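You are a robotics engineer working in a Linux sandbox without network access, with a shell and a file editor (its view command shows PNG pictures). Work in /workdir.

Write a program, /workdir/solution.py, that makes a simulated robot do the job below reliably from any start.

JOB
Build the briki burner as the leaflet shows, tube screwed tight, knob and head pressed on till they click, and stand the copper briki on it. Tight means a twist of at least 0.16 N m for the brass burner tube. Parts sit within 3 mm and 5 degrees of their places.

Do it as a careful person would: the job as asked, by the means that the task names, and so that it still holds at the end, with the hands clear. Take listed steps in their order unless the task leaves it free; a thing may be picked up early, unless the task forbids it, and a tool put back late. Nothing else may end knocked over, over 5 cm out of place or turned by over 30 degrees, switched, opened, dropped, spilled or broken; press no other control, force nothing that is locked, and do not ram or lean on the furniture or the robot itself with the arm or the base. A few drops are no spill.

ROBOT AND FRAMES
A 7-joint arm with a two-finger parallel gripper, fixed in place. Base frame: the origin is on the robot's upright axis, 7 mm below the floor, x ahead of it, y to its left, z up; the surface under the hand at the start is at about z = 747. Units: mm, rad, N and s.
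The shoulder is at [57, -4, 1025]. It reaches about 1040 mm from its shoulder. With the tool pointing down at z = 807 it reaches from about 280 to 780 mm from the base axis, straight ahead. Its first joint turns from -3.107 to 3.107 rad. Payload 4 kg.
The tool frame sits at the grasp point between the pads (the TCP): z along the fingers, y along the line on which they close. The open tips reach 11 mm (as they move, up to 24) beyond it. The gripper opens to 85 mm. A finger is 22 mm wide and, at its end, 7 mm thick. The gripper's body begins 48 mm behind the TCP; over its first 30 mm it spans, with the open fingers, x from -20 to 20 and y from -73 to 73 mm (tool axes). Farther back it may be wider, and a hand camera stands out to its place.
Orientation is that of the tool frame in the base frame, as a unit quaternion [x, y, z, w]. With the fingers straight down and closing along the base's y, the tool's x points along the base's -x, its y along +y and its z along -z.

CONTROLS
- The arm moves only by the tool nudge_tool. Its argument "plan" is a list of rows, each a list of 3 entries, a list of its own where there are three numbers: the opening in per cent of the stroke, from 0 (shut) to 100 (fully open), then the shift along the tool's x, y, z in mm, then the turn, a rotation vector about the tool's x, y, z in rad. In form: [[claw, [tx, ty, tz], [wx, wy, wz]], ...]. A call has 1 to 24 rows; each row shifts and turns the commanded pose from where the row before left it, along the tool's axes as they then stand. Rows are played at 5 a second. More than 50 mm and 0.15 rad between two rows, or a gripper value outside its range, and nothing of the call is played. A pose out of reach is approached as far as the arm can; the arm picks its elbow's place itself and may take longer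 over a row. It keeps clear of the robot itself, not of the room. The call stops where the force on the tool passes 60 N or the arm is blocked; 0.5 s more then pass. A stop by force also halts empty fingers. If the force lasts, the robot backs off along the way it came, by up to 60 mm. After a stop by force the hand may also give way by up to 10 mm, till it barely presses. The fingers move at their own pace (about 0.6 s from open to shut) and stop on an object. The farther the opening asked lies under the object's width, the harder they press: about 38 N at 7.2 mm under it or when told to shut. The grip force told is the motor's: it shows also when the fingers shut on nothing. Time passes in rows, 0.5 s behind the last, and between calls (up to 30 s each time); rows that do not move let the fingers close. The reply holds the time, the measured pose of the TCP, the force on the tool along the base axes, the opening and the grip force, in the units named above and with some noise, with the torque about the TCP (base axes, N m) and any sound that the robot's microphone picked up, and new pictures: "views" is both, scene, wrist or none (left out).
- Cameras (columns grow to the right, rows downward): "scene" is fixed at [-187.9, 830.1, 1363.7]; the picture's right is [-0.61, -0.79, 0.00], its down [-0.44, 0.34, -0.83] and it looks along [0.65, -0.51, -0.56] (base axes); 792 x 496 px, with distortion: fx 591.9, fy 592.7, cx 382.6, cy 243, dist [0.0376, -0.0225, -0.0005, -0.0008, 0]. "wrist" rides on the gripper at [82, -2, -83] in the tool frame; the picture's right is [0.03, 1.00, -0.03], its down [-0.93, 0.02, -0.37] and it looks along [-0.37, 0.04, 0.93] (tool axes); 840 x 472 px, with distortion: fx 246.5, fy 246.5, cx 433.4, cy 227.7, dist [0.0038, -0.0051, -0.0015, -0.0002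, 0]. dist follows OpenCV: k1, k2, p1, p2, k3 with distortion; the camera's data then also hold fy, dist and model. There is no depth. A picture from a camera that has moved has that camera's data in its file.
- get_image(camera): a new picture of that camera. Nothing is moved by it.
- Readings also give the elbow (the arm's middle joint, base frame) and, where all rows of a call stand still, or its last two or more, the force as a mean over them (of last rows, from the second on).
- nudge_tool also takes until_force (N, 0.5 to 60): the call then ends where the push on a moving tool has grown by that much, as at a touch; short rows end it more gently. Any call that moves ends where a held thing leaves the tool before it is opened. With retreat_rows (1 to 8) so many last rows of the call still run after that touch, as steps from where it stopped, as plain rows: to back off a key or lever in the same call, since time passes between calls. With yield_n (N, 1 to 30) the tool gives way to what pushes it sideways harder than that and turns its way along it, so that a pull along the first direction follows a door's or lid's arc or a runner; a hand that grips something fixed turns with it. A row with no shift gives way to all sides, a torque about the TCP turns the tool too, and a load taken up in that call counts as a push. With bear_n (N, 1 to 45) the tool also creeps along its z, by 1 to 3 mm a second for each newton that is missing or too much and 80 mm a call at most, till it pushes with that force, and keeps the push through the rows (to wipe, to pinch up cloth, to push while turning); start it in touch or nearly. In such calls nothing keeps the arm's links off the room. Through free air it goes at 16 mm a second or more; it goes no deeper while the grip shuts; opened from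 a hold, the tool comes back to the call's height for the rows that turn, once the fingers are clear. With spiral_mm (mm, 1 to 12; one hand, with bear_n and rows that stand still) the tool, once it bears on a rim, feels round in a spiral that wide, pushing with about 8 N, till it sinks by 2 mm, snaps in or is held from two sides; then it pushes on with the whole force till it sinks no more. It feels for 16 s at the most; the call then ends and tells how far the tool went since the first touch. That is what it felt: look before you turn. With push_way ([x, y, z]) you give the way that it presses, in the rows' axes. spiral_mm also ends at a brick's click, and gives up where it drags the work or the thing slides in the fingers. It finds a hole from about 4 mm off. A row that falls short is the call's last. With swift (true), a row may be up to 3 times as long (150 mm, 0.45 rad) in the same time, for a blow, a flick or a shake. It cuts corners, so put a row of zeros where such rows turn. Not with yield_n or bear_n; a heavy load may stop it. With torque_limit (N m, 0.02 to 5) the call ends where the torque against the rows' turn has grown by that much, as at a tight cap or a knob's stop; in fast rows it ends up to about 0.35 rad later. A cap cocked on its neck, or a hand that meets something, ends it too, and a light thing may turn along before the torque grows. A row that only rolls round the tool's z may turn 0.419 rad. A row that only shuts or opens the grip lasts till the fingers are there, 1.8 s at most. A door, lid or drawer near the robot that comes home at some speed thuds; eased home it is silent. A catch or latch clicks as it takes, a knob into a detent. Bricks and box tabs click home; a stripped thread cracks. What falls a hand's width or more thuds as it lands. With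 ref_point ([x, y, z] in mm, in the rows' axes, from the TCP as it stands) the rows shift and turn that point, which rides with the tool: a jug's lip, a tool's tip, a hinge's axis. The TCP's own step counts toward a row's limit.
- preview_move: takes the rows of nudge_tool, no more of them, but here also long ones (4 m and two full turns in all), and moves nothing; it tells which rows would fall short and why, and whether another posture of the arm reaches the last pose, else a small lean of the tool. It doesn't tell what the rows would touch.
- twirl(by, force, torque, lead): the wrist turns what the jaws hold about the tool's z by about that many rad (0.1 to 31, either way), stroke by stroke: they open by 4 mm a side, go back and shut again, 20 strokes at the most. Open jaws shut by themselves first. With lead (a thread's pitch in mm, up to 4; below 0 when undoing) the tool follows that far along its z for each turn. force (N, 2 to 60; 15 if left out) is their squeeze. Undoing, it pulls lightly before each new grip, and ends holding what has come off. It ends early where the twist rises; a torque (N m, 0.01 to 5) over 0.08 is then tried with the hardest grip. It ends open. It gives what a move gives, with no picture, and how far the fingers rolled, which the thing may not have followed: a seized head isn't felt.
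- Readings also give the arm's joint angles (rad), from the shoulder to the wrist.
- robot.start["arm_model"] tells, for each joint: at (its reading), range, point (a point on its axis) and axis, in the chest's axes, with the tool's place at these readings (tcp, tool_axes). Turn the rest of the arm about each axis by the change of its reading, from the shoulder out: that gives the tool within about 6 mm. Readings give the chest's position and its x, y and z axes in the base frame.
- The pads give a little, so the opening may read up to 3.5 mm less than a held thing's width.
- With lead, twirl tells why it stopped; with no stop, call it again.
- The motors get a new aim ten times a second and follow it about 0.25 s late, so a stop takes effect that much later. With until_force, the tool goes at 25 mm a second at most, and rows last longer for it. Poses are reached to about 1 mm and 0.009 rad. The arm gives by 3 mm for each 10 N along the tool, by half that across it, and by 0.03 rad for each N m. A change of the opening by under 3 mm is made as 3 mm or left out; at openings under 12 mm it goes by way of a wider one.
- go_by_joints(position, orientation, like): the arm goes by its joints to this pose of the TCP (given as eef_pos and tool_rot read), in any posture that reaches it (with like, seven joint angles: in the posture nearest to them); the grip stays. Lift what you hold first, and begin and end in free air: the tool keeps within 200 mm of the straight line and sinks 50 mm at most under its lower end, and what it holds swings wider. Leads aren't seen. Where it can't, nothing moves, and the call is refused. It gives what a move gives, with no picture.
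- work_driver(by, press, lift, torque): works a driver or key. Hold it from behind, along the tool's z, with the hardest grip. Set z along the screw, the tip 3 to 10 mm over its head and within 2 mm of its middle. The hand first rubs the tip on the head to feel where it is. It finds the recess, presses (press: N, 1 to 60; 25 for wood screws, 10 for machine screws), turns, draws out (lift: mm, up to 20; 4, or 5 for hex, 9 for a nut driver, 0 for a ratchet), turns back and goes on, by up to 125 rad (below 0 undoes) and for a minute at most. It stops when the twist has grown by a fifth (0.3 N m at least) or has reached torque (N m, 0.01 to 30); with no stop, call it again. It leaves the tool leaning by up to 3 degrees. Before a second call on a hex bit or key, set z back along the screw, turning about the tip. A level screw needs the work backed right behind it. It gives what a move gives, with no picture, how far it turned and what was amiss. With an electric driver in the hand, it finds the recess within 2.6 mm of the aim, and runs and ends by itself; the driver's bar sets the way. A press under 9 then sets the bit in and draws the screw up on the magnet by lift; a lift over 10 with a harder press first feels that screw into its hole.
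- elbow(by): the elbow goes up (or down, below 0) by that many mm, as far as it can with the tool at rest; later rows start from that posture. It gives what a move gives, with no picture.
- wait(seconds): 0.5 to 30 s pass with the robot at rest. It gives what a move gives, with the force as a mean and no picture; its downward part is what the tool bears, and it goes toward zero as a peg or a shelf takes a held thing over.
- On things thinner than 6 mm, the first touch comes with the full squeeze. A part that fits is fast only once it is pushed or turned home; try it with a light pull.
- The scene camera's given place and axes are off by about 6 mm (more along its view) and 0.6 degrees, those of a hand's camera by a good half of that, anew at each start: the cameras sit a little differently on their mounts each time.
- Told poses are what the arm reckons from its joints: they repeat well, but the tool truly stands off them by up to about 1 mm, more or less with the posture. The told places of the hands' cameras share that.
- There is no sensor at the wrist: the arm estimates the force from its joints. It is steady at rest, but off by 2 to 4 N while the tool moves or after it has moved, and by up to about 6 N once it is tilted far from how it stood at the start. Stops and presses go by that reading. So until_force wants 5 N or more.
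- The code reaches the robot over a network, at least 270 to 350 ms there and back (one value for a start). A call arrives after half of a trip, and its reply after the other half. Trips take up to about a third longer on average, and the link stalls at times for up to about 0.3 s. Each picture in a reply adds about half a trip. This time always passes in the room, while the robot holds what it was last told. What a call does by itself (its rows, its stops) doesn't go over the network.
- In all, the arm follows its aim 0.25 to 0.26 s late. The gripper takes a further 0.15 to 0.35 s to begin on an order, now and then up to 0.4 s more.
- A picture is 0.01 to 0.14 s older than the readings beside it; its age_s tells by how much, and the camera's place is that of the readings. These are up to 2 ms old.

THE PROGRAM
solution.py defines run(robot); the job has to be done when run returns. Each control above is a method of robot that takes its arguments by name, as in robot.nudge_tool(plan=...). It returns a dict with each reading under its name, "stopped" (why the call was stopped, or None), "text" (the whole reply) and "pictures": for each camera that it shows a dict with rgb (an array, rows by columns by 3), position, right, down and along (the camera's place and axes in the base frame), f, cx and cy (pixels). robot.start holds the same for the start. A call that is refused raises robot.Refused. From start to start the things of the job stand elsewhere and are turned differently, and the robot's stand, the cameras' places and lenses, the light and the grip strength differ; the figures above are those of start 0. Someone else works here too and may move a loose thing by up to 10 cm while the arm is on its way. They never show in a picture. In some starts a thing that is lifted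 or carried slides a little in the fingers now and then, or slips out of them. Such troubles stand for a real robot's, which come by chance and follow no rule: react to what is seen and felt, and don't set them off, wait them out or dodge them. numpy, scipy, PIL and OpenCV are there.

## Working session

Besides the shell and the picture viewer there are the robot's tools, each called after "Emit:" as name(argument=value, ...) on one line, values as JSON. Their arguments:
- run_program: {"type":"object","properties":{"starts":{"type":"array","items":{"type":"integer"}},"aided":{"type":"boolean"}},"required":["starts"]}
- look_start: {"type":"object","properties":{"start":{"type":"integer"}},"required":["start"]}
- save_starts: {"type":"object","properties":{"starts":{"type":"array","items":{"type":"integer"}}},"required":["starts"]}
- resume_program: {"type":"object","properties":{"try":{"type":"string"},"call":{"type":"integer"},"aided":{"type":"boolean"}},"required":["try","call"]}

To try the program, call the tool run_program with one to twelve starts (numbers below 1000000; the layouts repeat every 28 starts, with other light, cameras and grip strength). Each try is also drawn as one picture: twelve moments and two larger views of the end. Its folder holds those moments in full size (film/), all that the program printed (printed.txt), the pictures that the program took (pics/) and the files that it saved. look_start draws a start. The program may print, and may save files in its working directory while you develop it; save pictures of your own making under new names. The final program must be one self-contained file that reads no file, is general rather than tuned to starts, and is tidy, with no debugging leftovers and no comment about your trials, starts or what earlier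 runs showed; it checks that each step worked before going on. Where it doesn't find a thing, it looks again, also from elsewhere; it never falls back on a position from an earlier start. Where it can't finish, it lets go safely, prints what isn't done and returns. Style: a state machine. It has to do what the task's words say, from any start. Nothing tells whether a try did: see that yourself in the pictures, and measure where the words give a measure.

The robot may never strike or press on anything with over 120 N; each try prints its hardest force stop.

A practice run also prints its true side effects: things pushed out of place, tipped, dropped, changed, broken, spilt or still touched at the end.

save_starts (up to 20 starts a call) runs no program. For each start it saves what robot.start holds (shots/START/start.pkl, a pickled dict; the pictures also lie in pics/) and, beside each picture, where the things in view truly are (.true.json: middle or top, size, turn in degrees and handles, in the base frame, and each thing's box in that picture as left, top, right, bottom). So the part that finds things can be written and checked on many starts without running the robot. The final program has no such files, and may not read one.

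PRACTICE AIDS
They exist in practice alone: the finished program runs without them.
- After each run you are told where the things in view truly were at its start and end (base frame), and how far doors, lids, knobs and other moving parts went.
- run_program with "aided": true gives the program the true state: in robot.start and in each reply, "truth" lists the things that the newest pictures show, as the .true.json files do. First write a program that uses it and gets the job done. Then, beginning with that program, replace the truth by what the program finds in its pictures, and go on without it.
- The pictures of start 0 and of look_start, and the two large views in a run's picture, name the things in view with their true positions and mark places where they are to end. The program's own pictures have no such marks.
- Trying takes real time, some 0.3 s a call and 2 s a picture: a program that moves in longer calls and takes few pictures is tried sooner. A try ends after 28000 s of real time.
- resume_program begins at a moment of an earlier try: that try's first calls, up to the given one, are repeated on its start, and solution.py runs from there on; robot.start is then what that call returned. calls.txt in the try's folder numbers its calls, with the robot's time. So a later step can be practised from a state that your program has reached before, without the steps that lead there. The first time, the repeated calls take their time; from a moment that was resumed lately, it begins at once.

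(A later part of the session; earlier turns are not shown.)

```bash
cd /workdir && ls src dev tmp && wc -l src/*.py && cat build.sh
```

```text
dev:
base.py
e1.py
e2.py
e3.py
e4.py
e5.py
e6.py
hook.py
vis0.py
x.py

src:
a_head.py
b_arm.py
c_shapes.py
d_fit.py
e_find.py
f_bench.py
g_grasp.py
h_hand.py
i_job.py

tmp:
a.jpg
b.jpg
cal26.pkl
cal8.pkl
dv.py
ed.py
g1.py
g2.py
g3.py
g4.py
lay.py
ld.py
leaf.jpg
m0.jpg
m1.jpg
m2.jpg
m3.jpg
m4.jpg
mont.py
o.sh
rp.py
sh.py
t1.py
t2.py
t3.py
t4.py
t5.py
t6.py
t7.py
t8.py
t9.py
  109 src/a_head.py
  202 src/b_arm.py
  166 src/c_shapes.py
  252 src/d_fit.py
  203 src/e_find.py
  225 src/f_bench.py
   54 src/g_grasp.py
  166 src/h_hand.py
  396 src/i_job.py
 1773 total
#!/bin/sh
# ./build.sh            final;  ./build.sh dev [extra.py]   with hook
cd /workdir
if [ "$1" = dev ]; then shift; cat src/*.py "$@" dev/hook.py > solution.py
else cat src/*.py | grep -v '^ *dbg(' > solution.py; fi
python3 -m py_compile solution.py && wc -l solution.py
```

```bash
cd /workdir && cat src/a_head.py src/b_arm.py src/h_hand.py
```

```text
"""Builds the briki burner and stands the briki on it.

A state machine takes the leaflet's steps in order: knob, tube, wind shield, head,
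three pot supports, briki. Each part is found by its colour, measured by fitting its
outline to pictures from the hand camera, and seated by feel.

Lengths are in mm. The parts' dimensions are those that go with a tank 150 mm wide;
the scale of the set at hand is measured.
"""
import contextlib
import functools
import itertools
import re

import cv2
import numpy as np
from scipy import ndimage
from scipy.optimize import least_squares
from scipy.spatial import ConvexHull, cKDTree
from scipy.spatial.transform import Rotation

X, Y, Z = np.eye(3)
TAU = 2 * np.pi


class Setback(Exception):
    """A step did not work out and has to be taken up again."""


# ---------------------------------------------------------------- geometry

def norm(v):
    return np.linalg.norm(v, axis=-1)


def unit(v):
    return v / np.maximum(norm(v), 1e-9)[..., None]


def wrap(angle):
    return (angle + np.pi) % TAU - np.pi


def heading(angle):
    return np.array([np.cos(angle), np.sin(angle), 0.0])


def bearing(v):
    return np.arctan2(v[1], v[0])


def turn(vector):
    return Rotation.from_rotvec(vector).as_matrix()


def turn_of(matrix):
    return Rotation.from_matrix(matrix).as_rotvec()


def about_y(angle):
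    c, s = np.cos(angle), np.sin(angle)
    return np.array([[c, 0, s], [0, 1, 0], [-s, 0, c]])


def about_z(angle):
    c, s = np.cos(angle), np.sin(angle)
    return np.array([[c, -s, 0], [s, c, 0], [0, 0, 1]])


def fingers_down(yaw):
    """The tool's axes with the fingers down and the camera standing out towards yaw."""
    return about_z(yaw) @ np.diag([1.0, -1.0, -1.0])


class Pose:
    """A place p and axes R (as columns)."""

    def __init__(self, p=(0, 0, 0), R=None):
        self.p = np.array(p, float)
        self.R = np.eye(3) if R is None else R

    def __call__(self, points):
        return np.asarray(points) @ self.R.T + self.p

    def __matmul__(self, other):
        return Pose(self(other.p), self.R @ other.R)

    def __add__(self, shift):
        return Pose(self.p + shift, self.R)

    def inverse(self):
        return Pose(-self.p @ self.R, self.R.T)

    def turned(self, R, pivot):
        return Pose(pivot + R @ (self.p - pivot), R @ self.R)

    @property
    def axis(self):
        return self.R[:, 2]

    @property
    def yaw(self):
        return bearing(self.R[:, 0])

    @property
    def tilt(self):
        return np.arccos(np.clip(self.R[2, 2], -1, 1))


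# ---------------------------------------------------------------- the arm

STROKE = 85.0
CAMERA_IN_TOOL = np.array([80.0, 0.0, -82.0])


def tip_reach(opening):
    """How far the finger tips stand beyond the TCP at this opening."""
    return np.sqrt(57.15 ** 2 - (opening / 2 - 5.4) ** 2) - 32.85


class Kinematics:
    """Shoulder, elbow and wrist of the arm, with the link lengths of its model."""

    SIDE_STEPS = (-11.8, 12.9)

    def __init__(self, start):
        model = start["arm_model"]
        point = np.array(model["point"])
        axis = np.array(model["axis"])
        self.shoulder = np.array(start["chest position"]) + [*point[0, :2], point[1, 2]]
        self.upper = abs((point[3] - point[1]) @ axis[2])
        self.fore = abs((point[5] - point[3]) @ axis[4])
        self.hand = norm(model["tcp"] - point[5])
        self.low, self.high = np.array(model["range"]).T

    def chain(self, q):
        """The elbow, the wrist and the tool's pose at these joint angles."""
        R = about_z(q[0]) @ about_y(q[1])
        elbow = self.shoulder + R @ [0, self.SIDE_STEPS[0], self.upper]
        R = R @ about_z(-q[2]) @ about_y(q[3])
        wrist = elbow + R @ [0, self.SIDE_STEPS[1], self.fore]
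        R = R @ about_z(-q[4]) @ about_y(q[5]) @ about_z(np.pi - q[6])
        return elbow, wrist, Pose(wrist + self.hand * R[:, 2], R)

    def postures(self, pose):
        """The joint angles for a pose with the elbow up, for both ways of bending the wrist."""
        w = pose.p - self.hand * pose.axis - self.shoulder
        bend = np.clip((w @ w - self.upper ** 2 - self.fore ** 2) / (2 * self.upper * self.fore), -1, 1)
        q1, q4 = bearing(w), np.arccos(bend)
        q2 = np.arccos(w[2] / norm(w)) - np.arctan2(self.fore * np.sin(q4), self.upper + self.fore * bend)
        m = (about_z(q1) @ about_y(q2 + q4)).T @ pose.R
        q5, q6, q7 = -np.arctan2(m[1, 2], m[0, 2]), np.arccos(np.clip(m[2, 2], -1, 1)), np.arctan2(m[2, 1], m[2, 0])
        return np.array([[q1, q2, 0, q4, q5, q6, q7], [q1, q2, 0, q4, wrap(q5 + np.pi), -q6, wrap(q7 + np.pi)]])

    def leeway(self, q):
        """How far joint angles stay from their ends and from awkward postures; below 0 they won't do."""
        return min((q - self.low).min() - 0.1, (self.high - q).min() - 0.1,
                   q[3] - 0.22, 2.3 - abs(q[4]), abs(q[5]) - 0.2)

    def solve(self, pose):
        return max(self.postures(pose), key=self.leeway)

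    def slack(self, pose):
        return self.leeway(self.solve(pose))

    def legs(self, first, last):
        """Postures on the way between two others, so close that the tool runs nearly straight between them."""
        for count in range(1, 6):
            way = np.linspace(first, last, 2 * count + 1)
            places = np.array([self.chain(q)[2].p for q in way])
            bulge = places[1::2] - (places[:-1:2] + places[2::2]) / 2
            if norm(bulge).max() < 130 and bulge[:, 2].min() > -35:
                break
        return way[2::2]

    def outward(self, point):
        return bearing(point - self.shoulder)

    def raised(self, pose, rise):
        """The pose so much higher, drawn in towards the robot as far as its reach demands."""
        pose = pose + rise * Z
        wrist = pose.p - self.hand * pose.axis - self.shoulder
        reach = np.sqrt(max((0.992 * (self.upper + self.fore)) ** 2 - wrist[2] ** 2, 0))
        return pose + min(0, reach - norm(wrist[:2])) * heading(bearing(wrist))


class Arm:
    """Moves the tool and keeps the newest readings."""

    def __init__(self, robot):
        self.robot = robot
        self.kinematics = Kinematics(robot.start)
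        self.reply = robot.start
        self.opening = min(STROKE, self.width)
        self.aim = self.pose
        self.clicked = False

    @property
    def pose(self):
        return Pose(self.reply["eef_pos"], Rotation.from_quat(self.reply["tool_rot"]).as_matrix())

    @property
    def joints(self):
        return np.array(self.reply["joint angles"])

    @property
    def width(self):
        return self.reply["grip_width"]

    @property
    def force(self):
        return np.array(self.reply.get("mean force", self.reply["force"]))

    def call(self, control, **arguments):
        try:
            self.reply = getattr(self.robot, control)(**arguments)
        except self.robot.Refused as refusal:
            raise Setback(f"{control} was refused: {refusal}") from None
        self.aim = self.pose
        for sound in re.findall("snap|click|pop", str(self.reply.get("heard"))):
            self.clicked = sound != "pop"
        if "left the tool" in str(self.reply["stopped"]):
            raise Setback("it slipped out of the fingers")
        return self.reply

    def row(self, shift=(0, 0, 0), twist=(0, 0, 0)):
        return [100 * self.opening / STROKE, [float(v) for v in shift], [float(v) for v in twist]]

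    def play(self, rows, **options):
        """Plays rows; tells whether they were stopped."""
        for first in range(0, len(rows), 24):
            if self.call("nudge_tool", plan=rows[first:first + 24], **options)["stopped"]:
                return True
        return False

    def has_reached(self, goal):
        """Whether the tool is as near the goal as the arm's steps allow; if so, the goal is what it aims at."""
        reached = norm(self.pose.p - goal.p) < 1.6 and norm(turn_of(goal.R.T @ self.pose.R)) < 0.015
        if reached:
            self.aim = goal
        return reached

    def go(self, goal, step, **options):
        """Goes straight for the goal in rows no more than step long; tells whether it was stopped."""
        here = self.aim
        shift, twist = goal.p - here.p, turn_of(here.R.T @ goal.R)
        count = int(max(norm(shift) / step, norm(twist) / 0.12)) + 1
        return self.play([self.row(shift @ here.R @ turn(twist * i / count) / count, twist / count)
                          for i in range(count)], **options)

    def move(self, goal, step=25.0):
        """Goes straight to the goal through free air."""
        for _ in range(3):
            if self.go(goal, step):
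                raise Setback("the hand was stopped on its way")
            if self.has_reached(goal):
                return
        if norm(self.pose.p - goal.p) > 10:
            raise Setback("the hand did not get where it was sent")

    def feel(self, goal, force=7.0):
        """Goes slowly to the goal; tells whether it touched something on the way."""
        stopped = self.go(goal, 3.0, until_force=force)
        self.has_reached(goal)
        return stopped

    def bear(self, force, **options):
        """Presses straight down with so many newtons."""
        self.play([self.row()] * 8, bear_n=force, push_way=(-Z @ self.pose.R).tolist(), **options)

    def push(self, force):
        """Pushes down till something clicks or the force is reached, then eases off.

        The arm gives outward under load, so each step also steers it back onto its line.
        """
        line = self.pose
        down = -Z - 0.15 * heading(self.kinematics.outward(line.p))

        def creep(way):
            here = self.pose
            shift = (line.p - here.p) * [1, 1, 0] + way * down
            self.play([self.row(shift @ here.R, turn_of(here.R.T @ line.R)), self.row()])

        for _ in range(4 + int(force / 2)):
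            if self.clicked or self.force[2] > force:
                break
            creep(3)
        for _ in range(8):
            if self.force[2] < 5:
                break
            creep(-min(0.7 * self.force[2], 12))

    def rise(self, height):
        self.move(self.kinematics.raised(self.aim, height), 12)

    def swing(self, goal, posture):
        """Goes to the goal by the joints."""
        reply = self.call("go_by_joints", position=goal.p.tolist(),
                          orientation=Rotation.from_matrix(goal.R).as_quat().tolist(),
                          like=posture.tolist())
        if reply["stopped"]:
            raise Setback("the arm was stopped on its way")
        self.has_reached(goal)

    def grip(self, opening):
        aim = self.aim
        self.opening = float(np.clip(opening, 0, STROKE))
        self.play([self.row()] * 2)
        self.has_reached(aim)


# ---------------------------------------------------------------- going about and looking

def aimed(target, yaw, slant, distance):
    """The tool's pose that has the hand camera looking at target."""
    R = fingers_down(yaw) @ about_y(slant)
    return Pose(target - R @ (CAMERA_IN_TOOL + distance * about_y(-0.3)[:, 2]), R)


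class Hand:
    """Takes the hand about the bench clear of everything, and keeps the bench's places up to date."""

    SURVEY = ((38, 520), (10, 520), (12, 720), (36, 720), (60, 720), (66, 520))

    def __init__(self, robot, bench):
        self.robot, self.bench = robot, bench
        self.arm = Arm(robot)
        self.kinematics = self.arm.kinematics
        self.load = None
        self.hold = None

    def room(self, *without):
        return Room(self.bench, self.kinematics, without)

    def carried(self):
        return self.arm.pose @ self.hold

    def take(self, name, grasp):
        """Notes that a thing is in the fingers, which have centred it between them."""
        hold = self.arm.pose.inverse() @ self.bench.pose(name)
        self.load, self.hold = name, hold + -hold(grasp.tool.p)[1] * Y
        del self.bench.places[name]

    def leave(self, place):
        """Notes that what was in the fingers is now at a place."""
        if self.load:
            self.bench.places[self.load] = place
        self.load = None

    def screens(self):
        return self.bench.shape(self.load).at(self.carried()) if self.load else []

    def look(self):
        picture = self.robot.get_image(camera="wrist")["pictures"]["wrist"]
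        dbg(truth_of=self)
        return View(picture, self.bench.mount, self.arm.pose, self.arm.width)

    def travel(self, goal):
        """Goes to the goal: straight if it is near, else up, across by the joints, and down."""
        arm, kinematics, room = self.arm, self.kinematics, self.room()
        load = self.hold(self.bench.shape(self.load).skin[::4]) if self.load else np.zeros((1, 3))

        def is_clear(poses, margin):
            return all(min(room.clearance(pose, arm.width), room.gap(pose(load)),
                           pose(load)[:, 2].min() - room.table) > margin for pose in poses)

        def nearest_first(postures):
            return sorted(postures, key=lambda q: abs(q - arm.joints).sum())

        here = arm.aim
        twist = turn_of(here.R.T @ goal.R)
        line = [Pose(here.p + t * (goal.p - here.p), here.R @ turn(t * twist)) for t in np.linspace(0.1, 1, 10)]
        posture = nearest_first(kinematics.postures(goal))[0]
        if (norm(twist) < 0.4 and abs(posture - arm.joints).max() < 0.7 and kinematics.leeway(posture) >= 0
                and is_clear(line, 10)):
            arm.move(goal)
            return
        for height in min(here.p[2], goal.p[2]) + np.arange(0, 400, 20):
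            start, end = (kinematics.raised(pose, max(0, height - pose.p[2])) for pose in (here, goal))
            first = nearest_first(kinematics.postures(start))[0]
            last = min(kinematics.postures(end), key=lambda q: abs(q - kinematics.solve(goal)).sum())
            way = np.linspace(first, last, int(abs((last - first) * [6, 6, 3, 4, 3, 3, 1]).max() / 0.15) + 2)
            if kinematics.leeway(last) > -0.1 and is_clear((kinematics.chain(q)[2] for q in way), 18):
                if norm(start.p - here.p) > 2:
                    arm.move(start)
                for q in kinematics.legs(arm.joints, last)[:-1]:
                    arm.swing(kinematics.chain(q)[2], q)
                arm.swing(end, last)
                if norm(goal.p - end.p) > 2:
                    arm.move(goal)
                return
        raise Setback("there is no clear way for the hand")

    def free_spots(self, name):
        """(cost, spot) for some bare places on the table within easy reach, those near a thing first."""
        bench, room = self.bench, self.room(name)
        near = self.carried().p if self.load else bench.middle(name)
        spots = [bench.below(self.kinematics.shoulder + radius * heading(angle))
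                 for radius in range(420, 640, 30) for angle in np.radians(np.arange(5, 70, 3))]
        gaps = [(room.gap([spot + 25 * Z], 50), spot) for spot in spots if bench.clutter.on_table(spot, 50)]
        options = sorted(((norm(spot - near) / 400 + (room.AMPLE - gap) / 50, spot)
                          for gap, spot in gaps if gap > 0), key=lambda option: option[0])
        apart = []
        for cost, spot in options:
            if all(norm(spot - other) > 55 for _, other in apart):
                apart.append((cost, spot))
        return apart[:8]

    def pressing(self, points, room):
        """The best pose that has the shut finger tips on one of the (cost, point) options."""
        options = []
        for (cost, point), yaw, slant in itertools.product(points, np.arange(-3, 3.1, 0.5), (0, 0.15, 0.3)):
            R = fingers_down(self.arm.pose.yaw + yaw) @ about_y(slant)
            tip = [-9 * (slant > 0), 0, tip_reach(0)]
            options.append((cost + 0.1 * abs(yaw) + 8 * slant, Pose(point - R @ tip, R)))
        pose = cheapest(sorted(options, key=lambda option: option[0]),
                        lambda pose: room.hardship([pose + 4 * Z, pose + 35 * Z], 0))[1]
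        if pose is None:
            raise Setback("there is no room for the fingers")
        return pose

    def touch_table(self):
        """The height of the table, by feel."""
        arm = self.arm
        touch = self.pressing(self.free_spots("tank"), self.room())
        arm.grip(0)
        self.travel(touch + 20 * Z)
        if not arm.feel(touch + -12 * Z, 6) or abs(arm.pose.p[2] - touch.p[2]) > 7:
            raise Setback("the table was not felt where it was seen")
        height = arm.pose.p[2] - touch.p[2] + self.bench.table
        arm.rise(40)
        return height

    def viewpoint(self, target, distance, turn_by=0.0, slant=0.3):
        """A free pose that looks at target about as asked."""
        room, yaw = self.room(), self.kinematics.outward(target) + turn_by
        changes = sorted(itertools.product((0, 0.4, -0.4, 0.8, -0.8), (0, 0.15, -0.15, 0.3, -0.3), (0, 40, 80, 160)),
                         key=lambda change: abs(np.array(change)) @ [1, 2, 0.01])
        for more_yaw, more_slant, farther in changes:
            pose = self.kinematics.raised(aimed(target, yaw + more_yaw, slant + more_slant, distance + farther), 0)
            if self.kinematics.slack(pose) >= 0 and room.clearance(pose, self.arm.width) > 22:
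                return pose
        raise Setback("there is no free place to look from")

    def look_at(self, target, distance, turn_by=0.0, slant=0.3):
        self.travel(self.viewpoint(target, distance, turn_by, slant))
        return self.look()

    def survey(self, offset=0):
        """Views of the whole bench from high above it."""
        arm, views = self.arm, []
        rise = self.bench.table + 330 - arm.pose.p[2]
        if rise > 10:
            arm.move(self.kinematics.raised(arm.pose, rise))
        for angle, radius in self.SURVEY:
            yaw = np.radians(angle + offset)
            target = self.bench.below(self.kinematics.shoulder + radius * heading(yaw))
            pose = aimed(target, yaw, 0.3 if radius < 600 else 0.45, 440)
            arm.swing(pose, self.kinematics.solve(pose))
            views.append(self.look())
        return views

    def looks_round(self, name):
        """Views of a thing's place from one side after another."""
        for distance, turn_by in ((260, 0.0), (320, 1.2), (320, -1.2), (420, 0.0)):
            yield self.look_at(self.bench.middle(name), distance + (90 if self.load else 0), turn_by)

    def find(self, name):
        """Looks for a thing round its last place; tells whether it is there."""
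        return any(self.bench.spot(name, [view], self.bench.middle(name), 200, self.screens())
                   for view in self.looks_round(name))

    def sight(self, name):
        """Measures a thing from where the hand is; tells whether it is still in its place."""
        return self.bench.sight(name, self.look(), self.screens())
```

```bash
cd /workdir && cat src/i_job.py
```

```text
# ---------------------------------------------------------------- choosing a grasp and a target

# Where each part's foot ends up in the tank's frame, and how much higher it first meets its seat.
SEATS = {"knob": (Pose(STEM), STEM_TOP - STEM[2]),
         "tube": (Pose(BOSS_TOP * Z), STUD_TOP - BOSS_TOP),
         "shield": (Pose((BOSS_TOP + TUBE_SHOULDER) * Z), TUBE_LENGTH - TUBE_SHOULDER),
         "head": (Pose((BOSS_TOP + TUBE_SHOULDER + 2.8) * Z), TUBE_LENGTH - TUBE_SHOULDER - 2.8),
         "support": (Pose(SOCKET_FLOOR * Z), SOCKET_TOP - SOCKET_FLOOR),
         "briki": (Pose((SOCKET_FLOOR + SUPPORT_LENGTH) * Z, SOCKETS[0].R), 0.0)}


class Target:
    """A place for a part, and how high above it the part meets its seat."""

    def __init__(self, carrier, pose, entry=0.0):
        self.place, self.carrier, self.entry = (carrier, pose), carrier, entry


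class Planner:
    """Works out how to take one part and where to put it. Targets come as (cost, target), the cheapest first."""

    def __init__(self, hand, part):
        self.hand, self.bench, self.kinematics = hand, hand.bench, hand.kinematics
        self.part, self.kind = part, kind_of(part)
        self.shunned = []

    def room(self):
        return self.hand.room(self.part, *(["shield", "tube"] if self.kind == "head" else []))

    def seats(self):
        """Targets that have the part in its place on the burner."""
        bench = self.bench
        seat, entry = SEATS[self.kind]
        if self.kind == "support":
            poses = [bench.sized(socket @ seat) for socket in SOCKETS]
            options = [(0, pose) for pose in poses if bench.is_vacant("tank", pose, self.part)]
        else:
            yaws = sorted(np.radians(np.arange(-180, 180, 15)), key=abs)
            weight = 2.0 if self.kind == "briki" else 0.0
            options = [(weight * np.sqrt(abs(yaw)), bench.sized(seat) @ Pose(R=about_z(yaw))) for yaw in yaws]
        return [(cost, Target("tank", pose, bench.scale * entry)) for cost, pose in options]

    def stands(self):
        """Targets that have the part upright, to be taken anew."""
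        bench = self.bench
        if self.kind == "support":
            return [(0, Target("block", pose, bench.scale * (BLOCK_TOP - SLOT_FLOOR)))
                    for ways in bench.slots(0) for pose in ways if bench.is_vacant("block", pose, None)]
        return [(cost, Target(None, Pose(spot, about_z(yaw)))) for cost, spot in self.hand.free_spots(self.part)
                for yaw in np.radians(np.arange(0, 360, 20))]

    def beds(self):
        """Targets that have the part lying, with its top end towards the robot's side."""
        rests = [self.bench.sized(rest) for rest in RESTS[self.kind] if abs(rest.axis[2]) < 0.5]
        rests = [rest + -rest(self.bench.shape(self.part).probes.mean(0)) * [1, 1, 0] for rest in rests]
        return [(cost, Target(None, Pose(spot, about_z(self.kinematics.outward(spot) + yaw - bearing(rest.axis))) @ rest))
                for cost, spot in self.hand.free_spots(self.part) for rest in rests for yaw in (1.9, -1.9, 2.4, -2.4)]

    def best_target(self, targets, hold, width, room):
        def hardship(target):
            tool = self.bench.pose_at(*target.place) @ hold.inverse()
            return room.hardship([tool, tool + (target.entry + 25) * Z], min(STROKE, width + 6))

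        return cheapest(targets, hardship)

    def best_grasp(self, targets, greatest_slant):
        bench, room = self.bench, self.room()
        pose, shape = bench.pose(self.part), bench.shape(self.part)
        onward = {}

        def hardship(grasp):
            tool = pose @ grasp.tool
            cost = room.hardship([tool, tool + 45 * Z], grasp.opening)
            if cost == np.inf:
                return cost
            balls = hand_balls(round(grasp.opening))
            if (shape.distance(grasp.tool(balls[:, :3])) - balls[:, 3]).min() < 0.5:
                return np.inf
            alike = tuple(grasp.tool.R[2].round(2)) if self.kind in ROUND else grasp
            if alike not in onward:
                onward[alike] = self.best_target(targets, grasp.tool.inverse(), grasp.width, room)[0]
            return cost + onward[alike] + sum(norm(turn_of(tool.R.T @ other)) < 0.5 for other in self.shunned)

        grasps = grasps_of(self.kind, pose, bench.scale, bench.table)
        cost, grasp = cheapest([(grasp.cost, grasp) for grasp in grasps if grasp.slant <= greatest_slant], hardship)
        dbg('grasp', '%.2f' % cost, grasp and ('%.2f' % grasp.slant, self.kinematics.solve(pose @ grasp.tool)))
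        return grasp

    def way(self):
        """A grasp, and the method that lists its targets: the seat if it can be reached, else a stop on the way."""
        slant = {"tube": 0.01, "head": 0.3}.get(self.kind, 0.7)
        for targets, greatest_slant in ((self.seats, slant), (self.stands, 1.2), (self.beds, np.pi)):
            grasp = self.best_grasp(targets(), greatest_slant)
            if grasp:
                return grasp, targets
        raise Setback("there is no way to take it")


# ---------------------------------------------------------------- the job

STEPS = ["knob", "tube", "shield", "head", *SUPPORTS, "briki"]
PRESSED = ("knob", "head")
TIGHT = 0.25
PATIENCE = 16


class Job:
    """The state machine. Each state is a method that returns the next state."""

    def __init__(self, robot):
        self.bench = Bench()
        self.hand = Hand(robot, self.bench)
        self.arm, self.kinematics = self.hand.arm, self.hand.kinematics
        self.todo = list(STEPS)
        self.planner = Planner(self.hand, self.todo[0])
        self.survey_offsets = itertools.cycle((0, 12, -12))
        self.overview = self.grasp = self.targets = self.target = None
        self.is_measured = self.is_fast = False
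        self.tries = self.misses = 0

    def run(self):
        state = self.survey
        while state:
            dbg('STATE', state.__name__, self.part)
            try:
                state = state()
            except Setback as setback:
                print(f"{self.part}: {setback}")
                self.tries += 1
                state = self.recover if self.tries < PATIENCE else self.give_up

    @property
    def part(self):
        return self.planner.part

    @property
    def kind(self):
        return self.planner.kind

    @property
    def goal(self):
        """The part's pose at its target."""
        return self.bench.pose_at(*self.target.place)

    @property
    def height(self):
        """How far the part in the hand is above its target."""
        return self.hand.carried().p[2] - self.goal.p[2]

    # ------------------------------------------------------------ getting to know the bench

    def survey(self):
        self.overview = self.hand.survey(next(self.survey_offsets))
        return self.take_stock if self.is_measured else self.measure

    def measure(self):
        """Looks at the tank from all round and touches the table, for the scale, the camera's mount and the height."""
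        bench, hand = self.bench, self.hand
        tank = bench.spot_drum(self.overview, bench.centre, 520, 20)
        if tank is None:
            raise Setback("the tank was not found")
        bench.put("tank", tank)
        bench.clutter = Clutter(self.overview, bench.centre, [])
        top, aside = tank.p + 70 * Z, heading(self.kinematics.outward(tank.p) + TAU / 4)
        views = [hand.look_at(top + shift * aside, distance, turn_by, slant) for shift, distance, turn_by, slant
                 in ((0, 270, 0, 0.3), (80, 190, 0, 0.5), (0, 190, 2, 0), (-80, 180, 0, 0), (0, 190, -2, 0))]
        tank, scale = calibrate(views, tank, bench.scale, 30)
        bench.centre[2] = tank.p[2]
        bench.centre[2] = hand.touch_table()
        tank, scale = calibrate(views, Pose(bench.below(tank.p)), scale, 0)
        bench.rescale(scale)
        bench.put("tank", tank)
        self.is_measured = True
        return self.take_stock

    def take_stock(self):
        """Finds the parts that are still to be fitted; everything else is clutter."""
        bench, views = self.bench, self.overview
        for name in self.todo:
            bench.places.pop(name, None)
        if self.tries:
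            bench.spot("tank", views, bench.centre, 520)
        if bench.spot("block", views, bench.centre, 520):
            bench.spot_supports([name for name in SUPPORTS if name in self.todo], views)
        for name in reversed(self.todo):
            if name not in bench.places:
                bench.spot(name, views, bench.centre, 520)
        bench.clutter = Clutter(views, bench.centre, bench.solids(bench.places))
        return self.choose

    # ------------------------------------------------------------ fitting a part

    def choose(self):
        self.tries += 1
        if self.tries > PATIENCE:
            return self.give_up
        if self.part not in self.bench.places:
            raise Setback("it was not found")
        self.grasp, self.targets = self.planner.way()
        return self.approach

    def approach(self):
        """Comes down over the part and measures it twice on the way."""
        self.arm.grip(self.grasp.opening)
        for go, rise in ((self.hand.travel, 110), (self.arm.move, 45)):
            go(self.kinematics.raised(self.bench.pose(self.part) @ self.grasp.tool, rise))
            if not self.hand.sight(self.part):
                raise Setback("it is no longer where it was seen")
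        return self.pick

    def pick(self):
        bench, hand, arm = self.bench, self.hand, self.arm
        tool = bench.pose(self.part) @ self.grasp.tool
        arm.move(tool + 35 * Z)
        if arm.feel(tool, 10):
            self.planner.shunned.append(tool.R)
            raise Setback("the fingers met something on the way down")
        arm.grip(0)
        if abs(arm.width - self.grasp.width) > 4.5:
            self.planner.shunned.append(tool.R)
            arm.grip(max(self.grasp.opening, arm.width + 8))
            raise Setback("the fingers did not close on it")
        hand.take(self.part, self.grasp)
        self.target, self.misses = None, 0
        self.is_fast = arm.clicked = False
        arm.rise(45)
        return self.carry

    def carry(self):
        """Takes the part over its target, above everything that may have been moved meanwhile."""
        bench, hand, planner = self.bench, self.hand, self.planner
        self.target = planner.best_target(self.targets(), hand.hold, self.arm.width, planner.room())[1]
        if self.target is None:
            raise Setback("there is no way to put it there")
        rise = max(bench.top(*bench.places) + 20 - self.goal.p[2], self.target.entry + 25)
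        hand.travel(self.kinematics.raised(self.goal @ hand.hold.inverse(), rise))
        if self.target.carrier and not hand.sight(self.target.carrier):
            raise Setback(f"the {self.target.carrier} is no longer where it was seen")
        return self.lower

    def lower(self):
        """Lowers the part till it touches; where it has met the rim of its seat, feels round for the way in."""
        hand, arm, target = self.hand, self.arm, self.target
        above = self.goal @ hand.hold.inverse() + (target.entry + 20) * Z
        is_far = norm(above.p - arm.pose.p) > 20
        arm.move(above)
        if target.carrier and is_far and not hand.sight(target.carrier):
            raise Setback(f"the {target.carrier} is no longer where it was seen")
        tool = self.goal @ hand.hold.inverse()
        arm.move(tool + (target.entry + 14) * Z)
        for _ in range(2):
            if self.height > target.entry + 2:
                arm.feel(tool + -8 * Z)
        dbg('height %.1f entry %.1f' % (self.height, target.entry), truth_of=hand)
        if target.entry and self.height > target.entry - 1.5 and not arm.clicked:
            arm.bear(12, spiral_mm=3 + 3 * self.misses)
            dbg('height %.1f' % self.height, truth_of=hand)
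            if self.height > target.entry - 1.5 and "sank" not in str(arm.reply["stopped"]) and not arm.clicked:
                raise Setback("it did not go into its seat")
        if target.carrier == "tank" and self.kind == "tube":
            return self.screw
        if target.carrier == "tank" and self.kind in PRESSED:
            arm.push(12)
            self.is_fast = arm.clicked
        return self.release

    def release(self):
        self.arm.grip(self.grasp.width + 6)
        self.hand.leave(self.target.place)
        self.arm.rise(50)
        return self.check if self.target.carrier == "tank" else self.choose

    def screw(self):
        """Turns the tube down on its stud till the twist says that it is tight."""
        hand, arm = self.hand, self.arm
        if not hand.load:
            tool = self.bench.pose(self.part) @ self.grasp.tool
            arm.grip(self.grasp.opening)
            hand.travel(tool + 50 * Z)
            arm.feel(tool, 10)
            arm.grip(0)
        arm.bear(10)
        hand.leave(self.target.place)
        arm.opening = self.grasp.opening
        for _ in range(3):
            stopped = arm.call("twirl", by=20, force=20, torque=TIGHT, lead=1.5)["stopped"]
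            if stopped:
                break
        self.is_fast = "twist" in str(stopped)
        arm.rise(50)
        return self.check

    def press(self):
        """Pushes the part home with the shut finger tips."""
        bench, hand, arm = self.bench, self.hand, self.arm
        top = self.goal.p + bench.shape(self.part).corners[:, 2].max() * Z
        tool = hand.pressing([(0, top)], self.planner.room())
        arm.grip(0)
        hand.travel(tool + 35 * Z)
        arm.feel(tool + -6 * Z)
        arm.push(50)
        dbg('pressed', arm.pose.p[2] - tool.p[2], arm.clicked)
        self.is_fast = arm.clicked or abs(arm.pose.p[2] - tool.p[2]) < 1.2
        arm.rise(50)
        return self.check

    def check(self):
        """Looks whether the part sits in its place, and sees to what is still amiss."""
        bench, hand = self.bench, self.hand
        views = itertools.chain([hand.look()], hand.looks_round(self.part))
        seen = next(filter(None, (bench.sight_seated(self.part, view) for view in views)), None)
        if seen is None:
            bench.put(self.part, Pose(bench.below(self.goal.p)))
            raise Setback("it is not in its place")
        off = seen.p - self.goal.p
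        dbg('check', off, self.is_fast)
        if self.kind in PRESSED:
            remedy = None if self.is_fast else self.press
        elif self.kind == "tube":
            remedy = None if self.is_fast and off[2] < 3 else self.screw
        elif self.kind == "briki":
            remedy = None if norm(off) < 2.2 else self.choose
        else:
            remedy = None if off[2] < self.target.entry / 2 else self.choose
        if remedy is None:
            return self.go_on
        bench.put(self.part, seen, "tank")
        self.tries += 1
        return remedy if self.tries < PATIENCE else self.give_up

    def go_on(self):
        self.bench.places[self.part] = self.target.place
        self.todo.remove(self.part)
        if not self.todo:
            return self.finish
        self.planner, self.tries = Planner(self.hand, self.todo[0]), 0
        return self.choose

    # ------------------------------------------------------------ setbacks and the end

    def recover(self):
        """Backs off, and goes on from what the fingers tell."""
        bench, hand, arm = self.bench, self.hand, self.arm
        is_lost = hand.load and arm.width < self.grasp.width / 2
        where = hand.carried().p if hand.load else None
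        if is_lost:
            is_over_seat = self.target and self.target.carrier == "tank" and norm((where - self.goal.p)[:2]) < 15
            hand.leave(self.target.place if is_over_seat else (None, Pose(bench.below(where))))
        arm.rise(np.clip(bench.table + 300 - arm.pose.p[2], 0, 50))
        if not self.is_measured:
            return self.survey
        if is_lost and is_over_seat:
            return self.check
        if not hand.load:
            return self.find
        self.misses += 1
        if self.target and self.target.carrier and not hand.find(self.target.carrier) or self.misses > 2:
            self.targets = self.planner.stands if self.targets == self.planner.seats else self.planner.beds
            self.misses = 0
        return self.carry

    def find(self):
        """Looks for the part round its last place from several sides, then all over the bench."""
        bench, hand = self.bench, self.hand
        if self.part not in bench.places or self.tries % 6 == 0:
            return self.survey
        if bench.carrier(self.part) == "tank":
            hand.find("tank")
            return self.check
        if bench.carrier(self.part) != "block":
            return self.choose if hand.find(self.part) else self.survey
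        if not hand.find("block"):
            return self.survey
        bench.spot_supports(bench.riders("block"), list(itertools.islice(hand.looks_round("block"), 2)))
        return self.choose

    def give_up(self):
        """Puts down what the hand holds."""
        hand, arm = self.hand, self.arm
        if hand.load:
            self.targets = self.planner.stands
            with contextlib.suppress(Setback):
                self.carry()
            with contextlib.suppress(Setback):
                arm.feel(Pose(self.bench.below(arm.pose.p), arm.pose.R))
                arm.grip(self.grasp.opening)
        return self.finish

    def finish(self):
        with contextlib.suppress(Setback):
            self.arm.rise(120)
        print(f"Not done: {', '.join(self.todo)}." if self.todo else "The burner is built and the briki stands on it.")


def run(robot):
    Job(robot).run()
```

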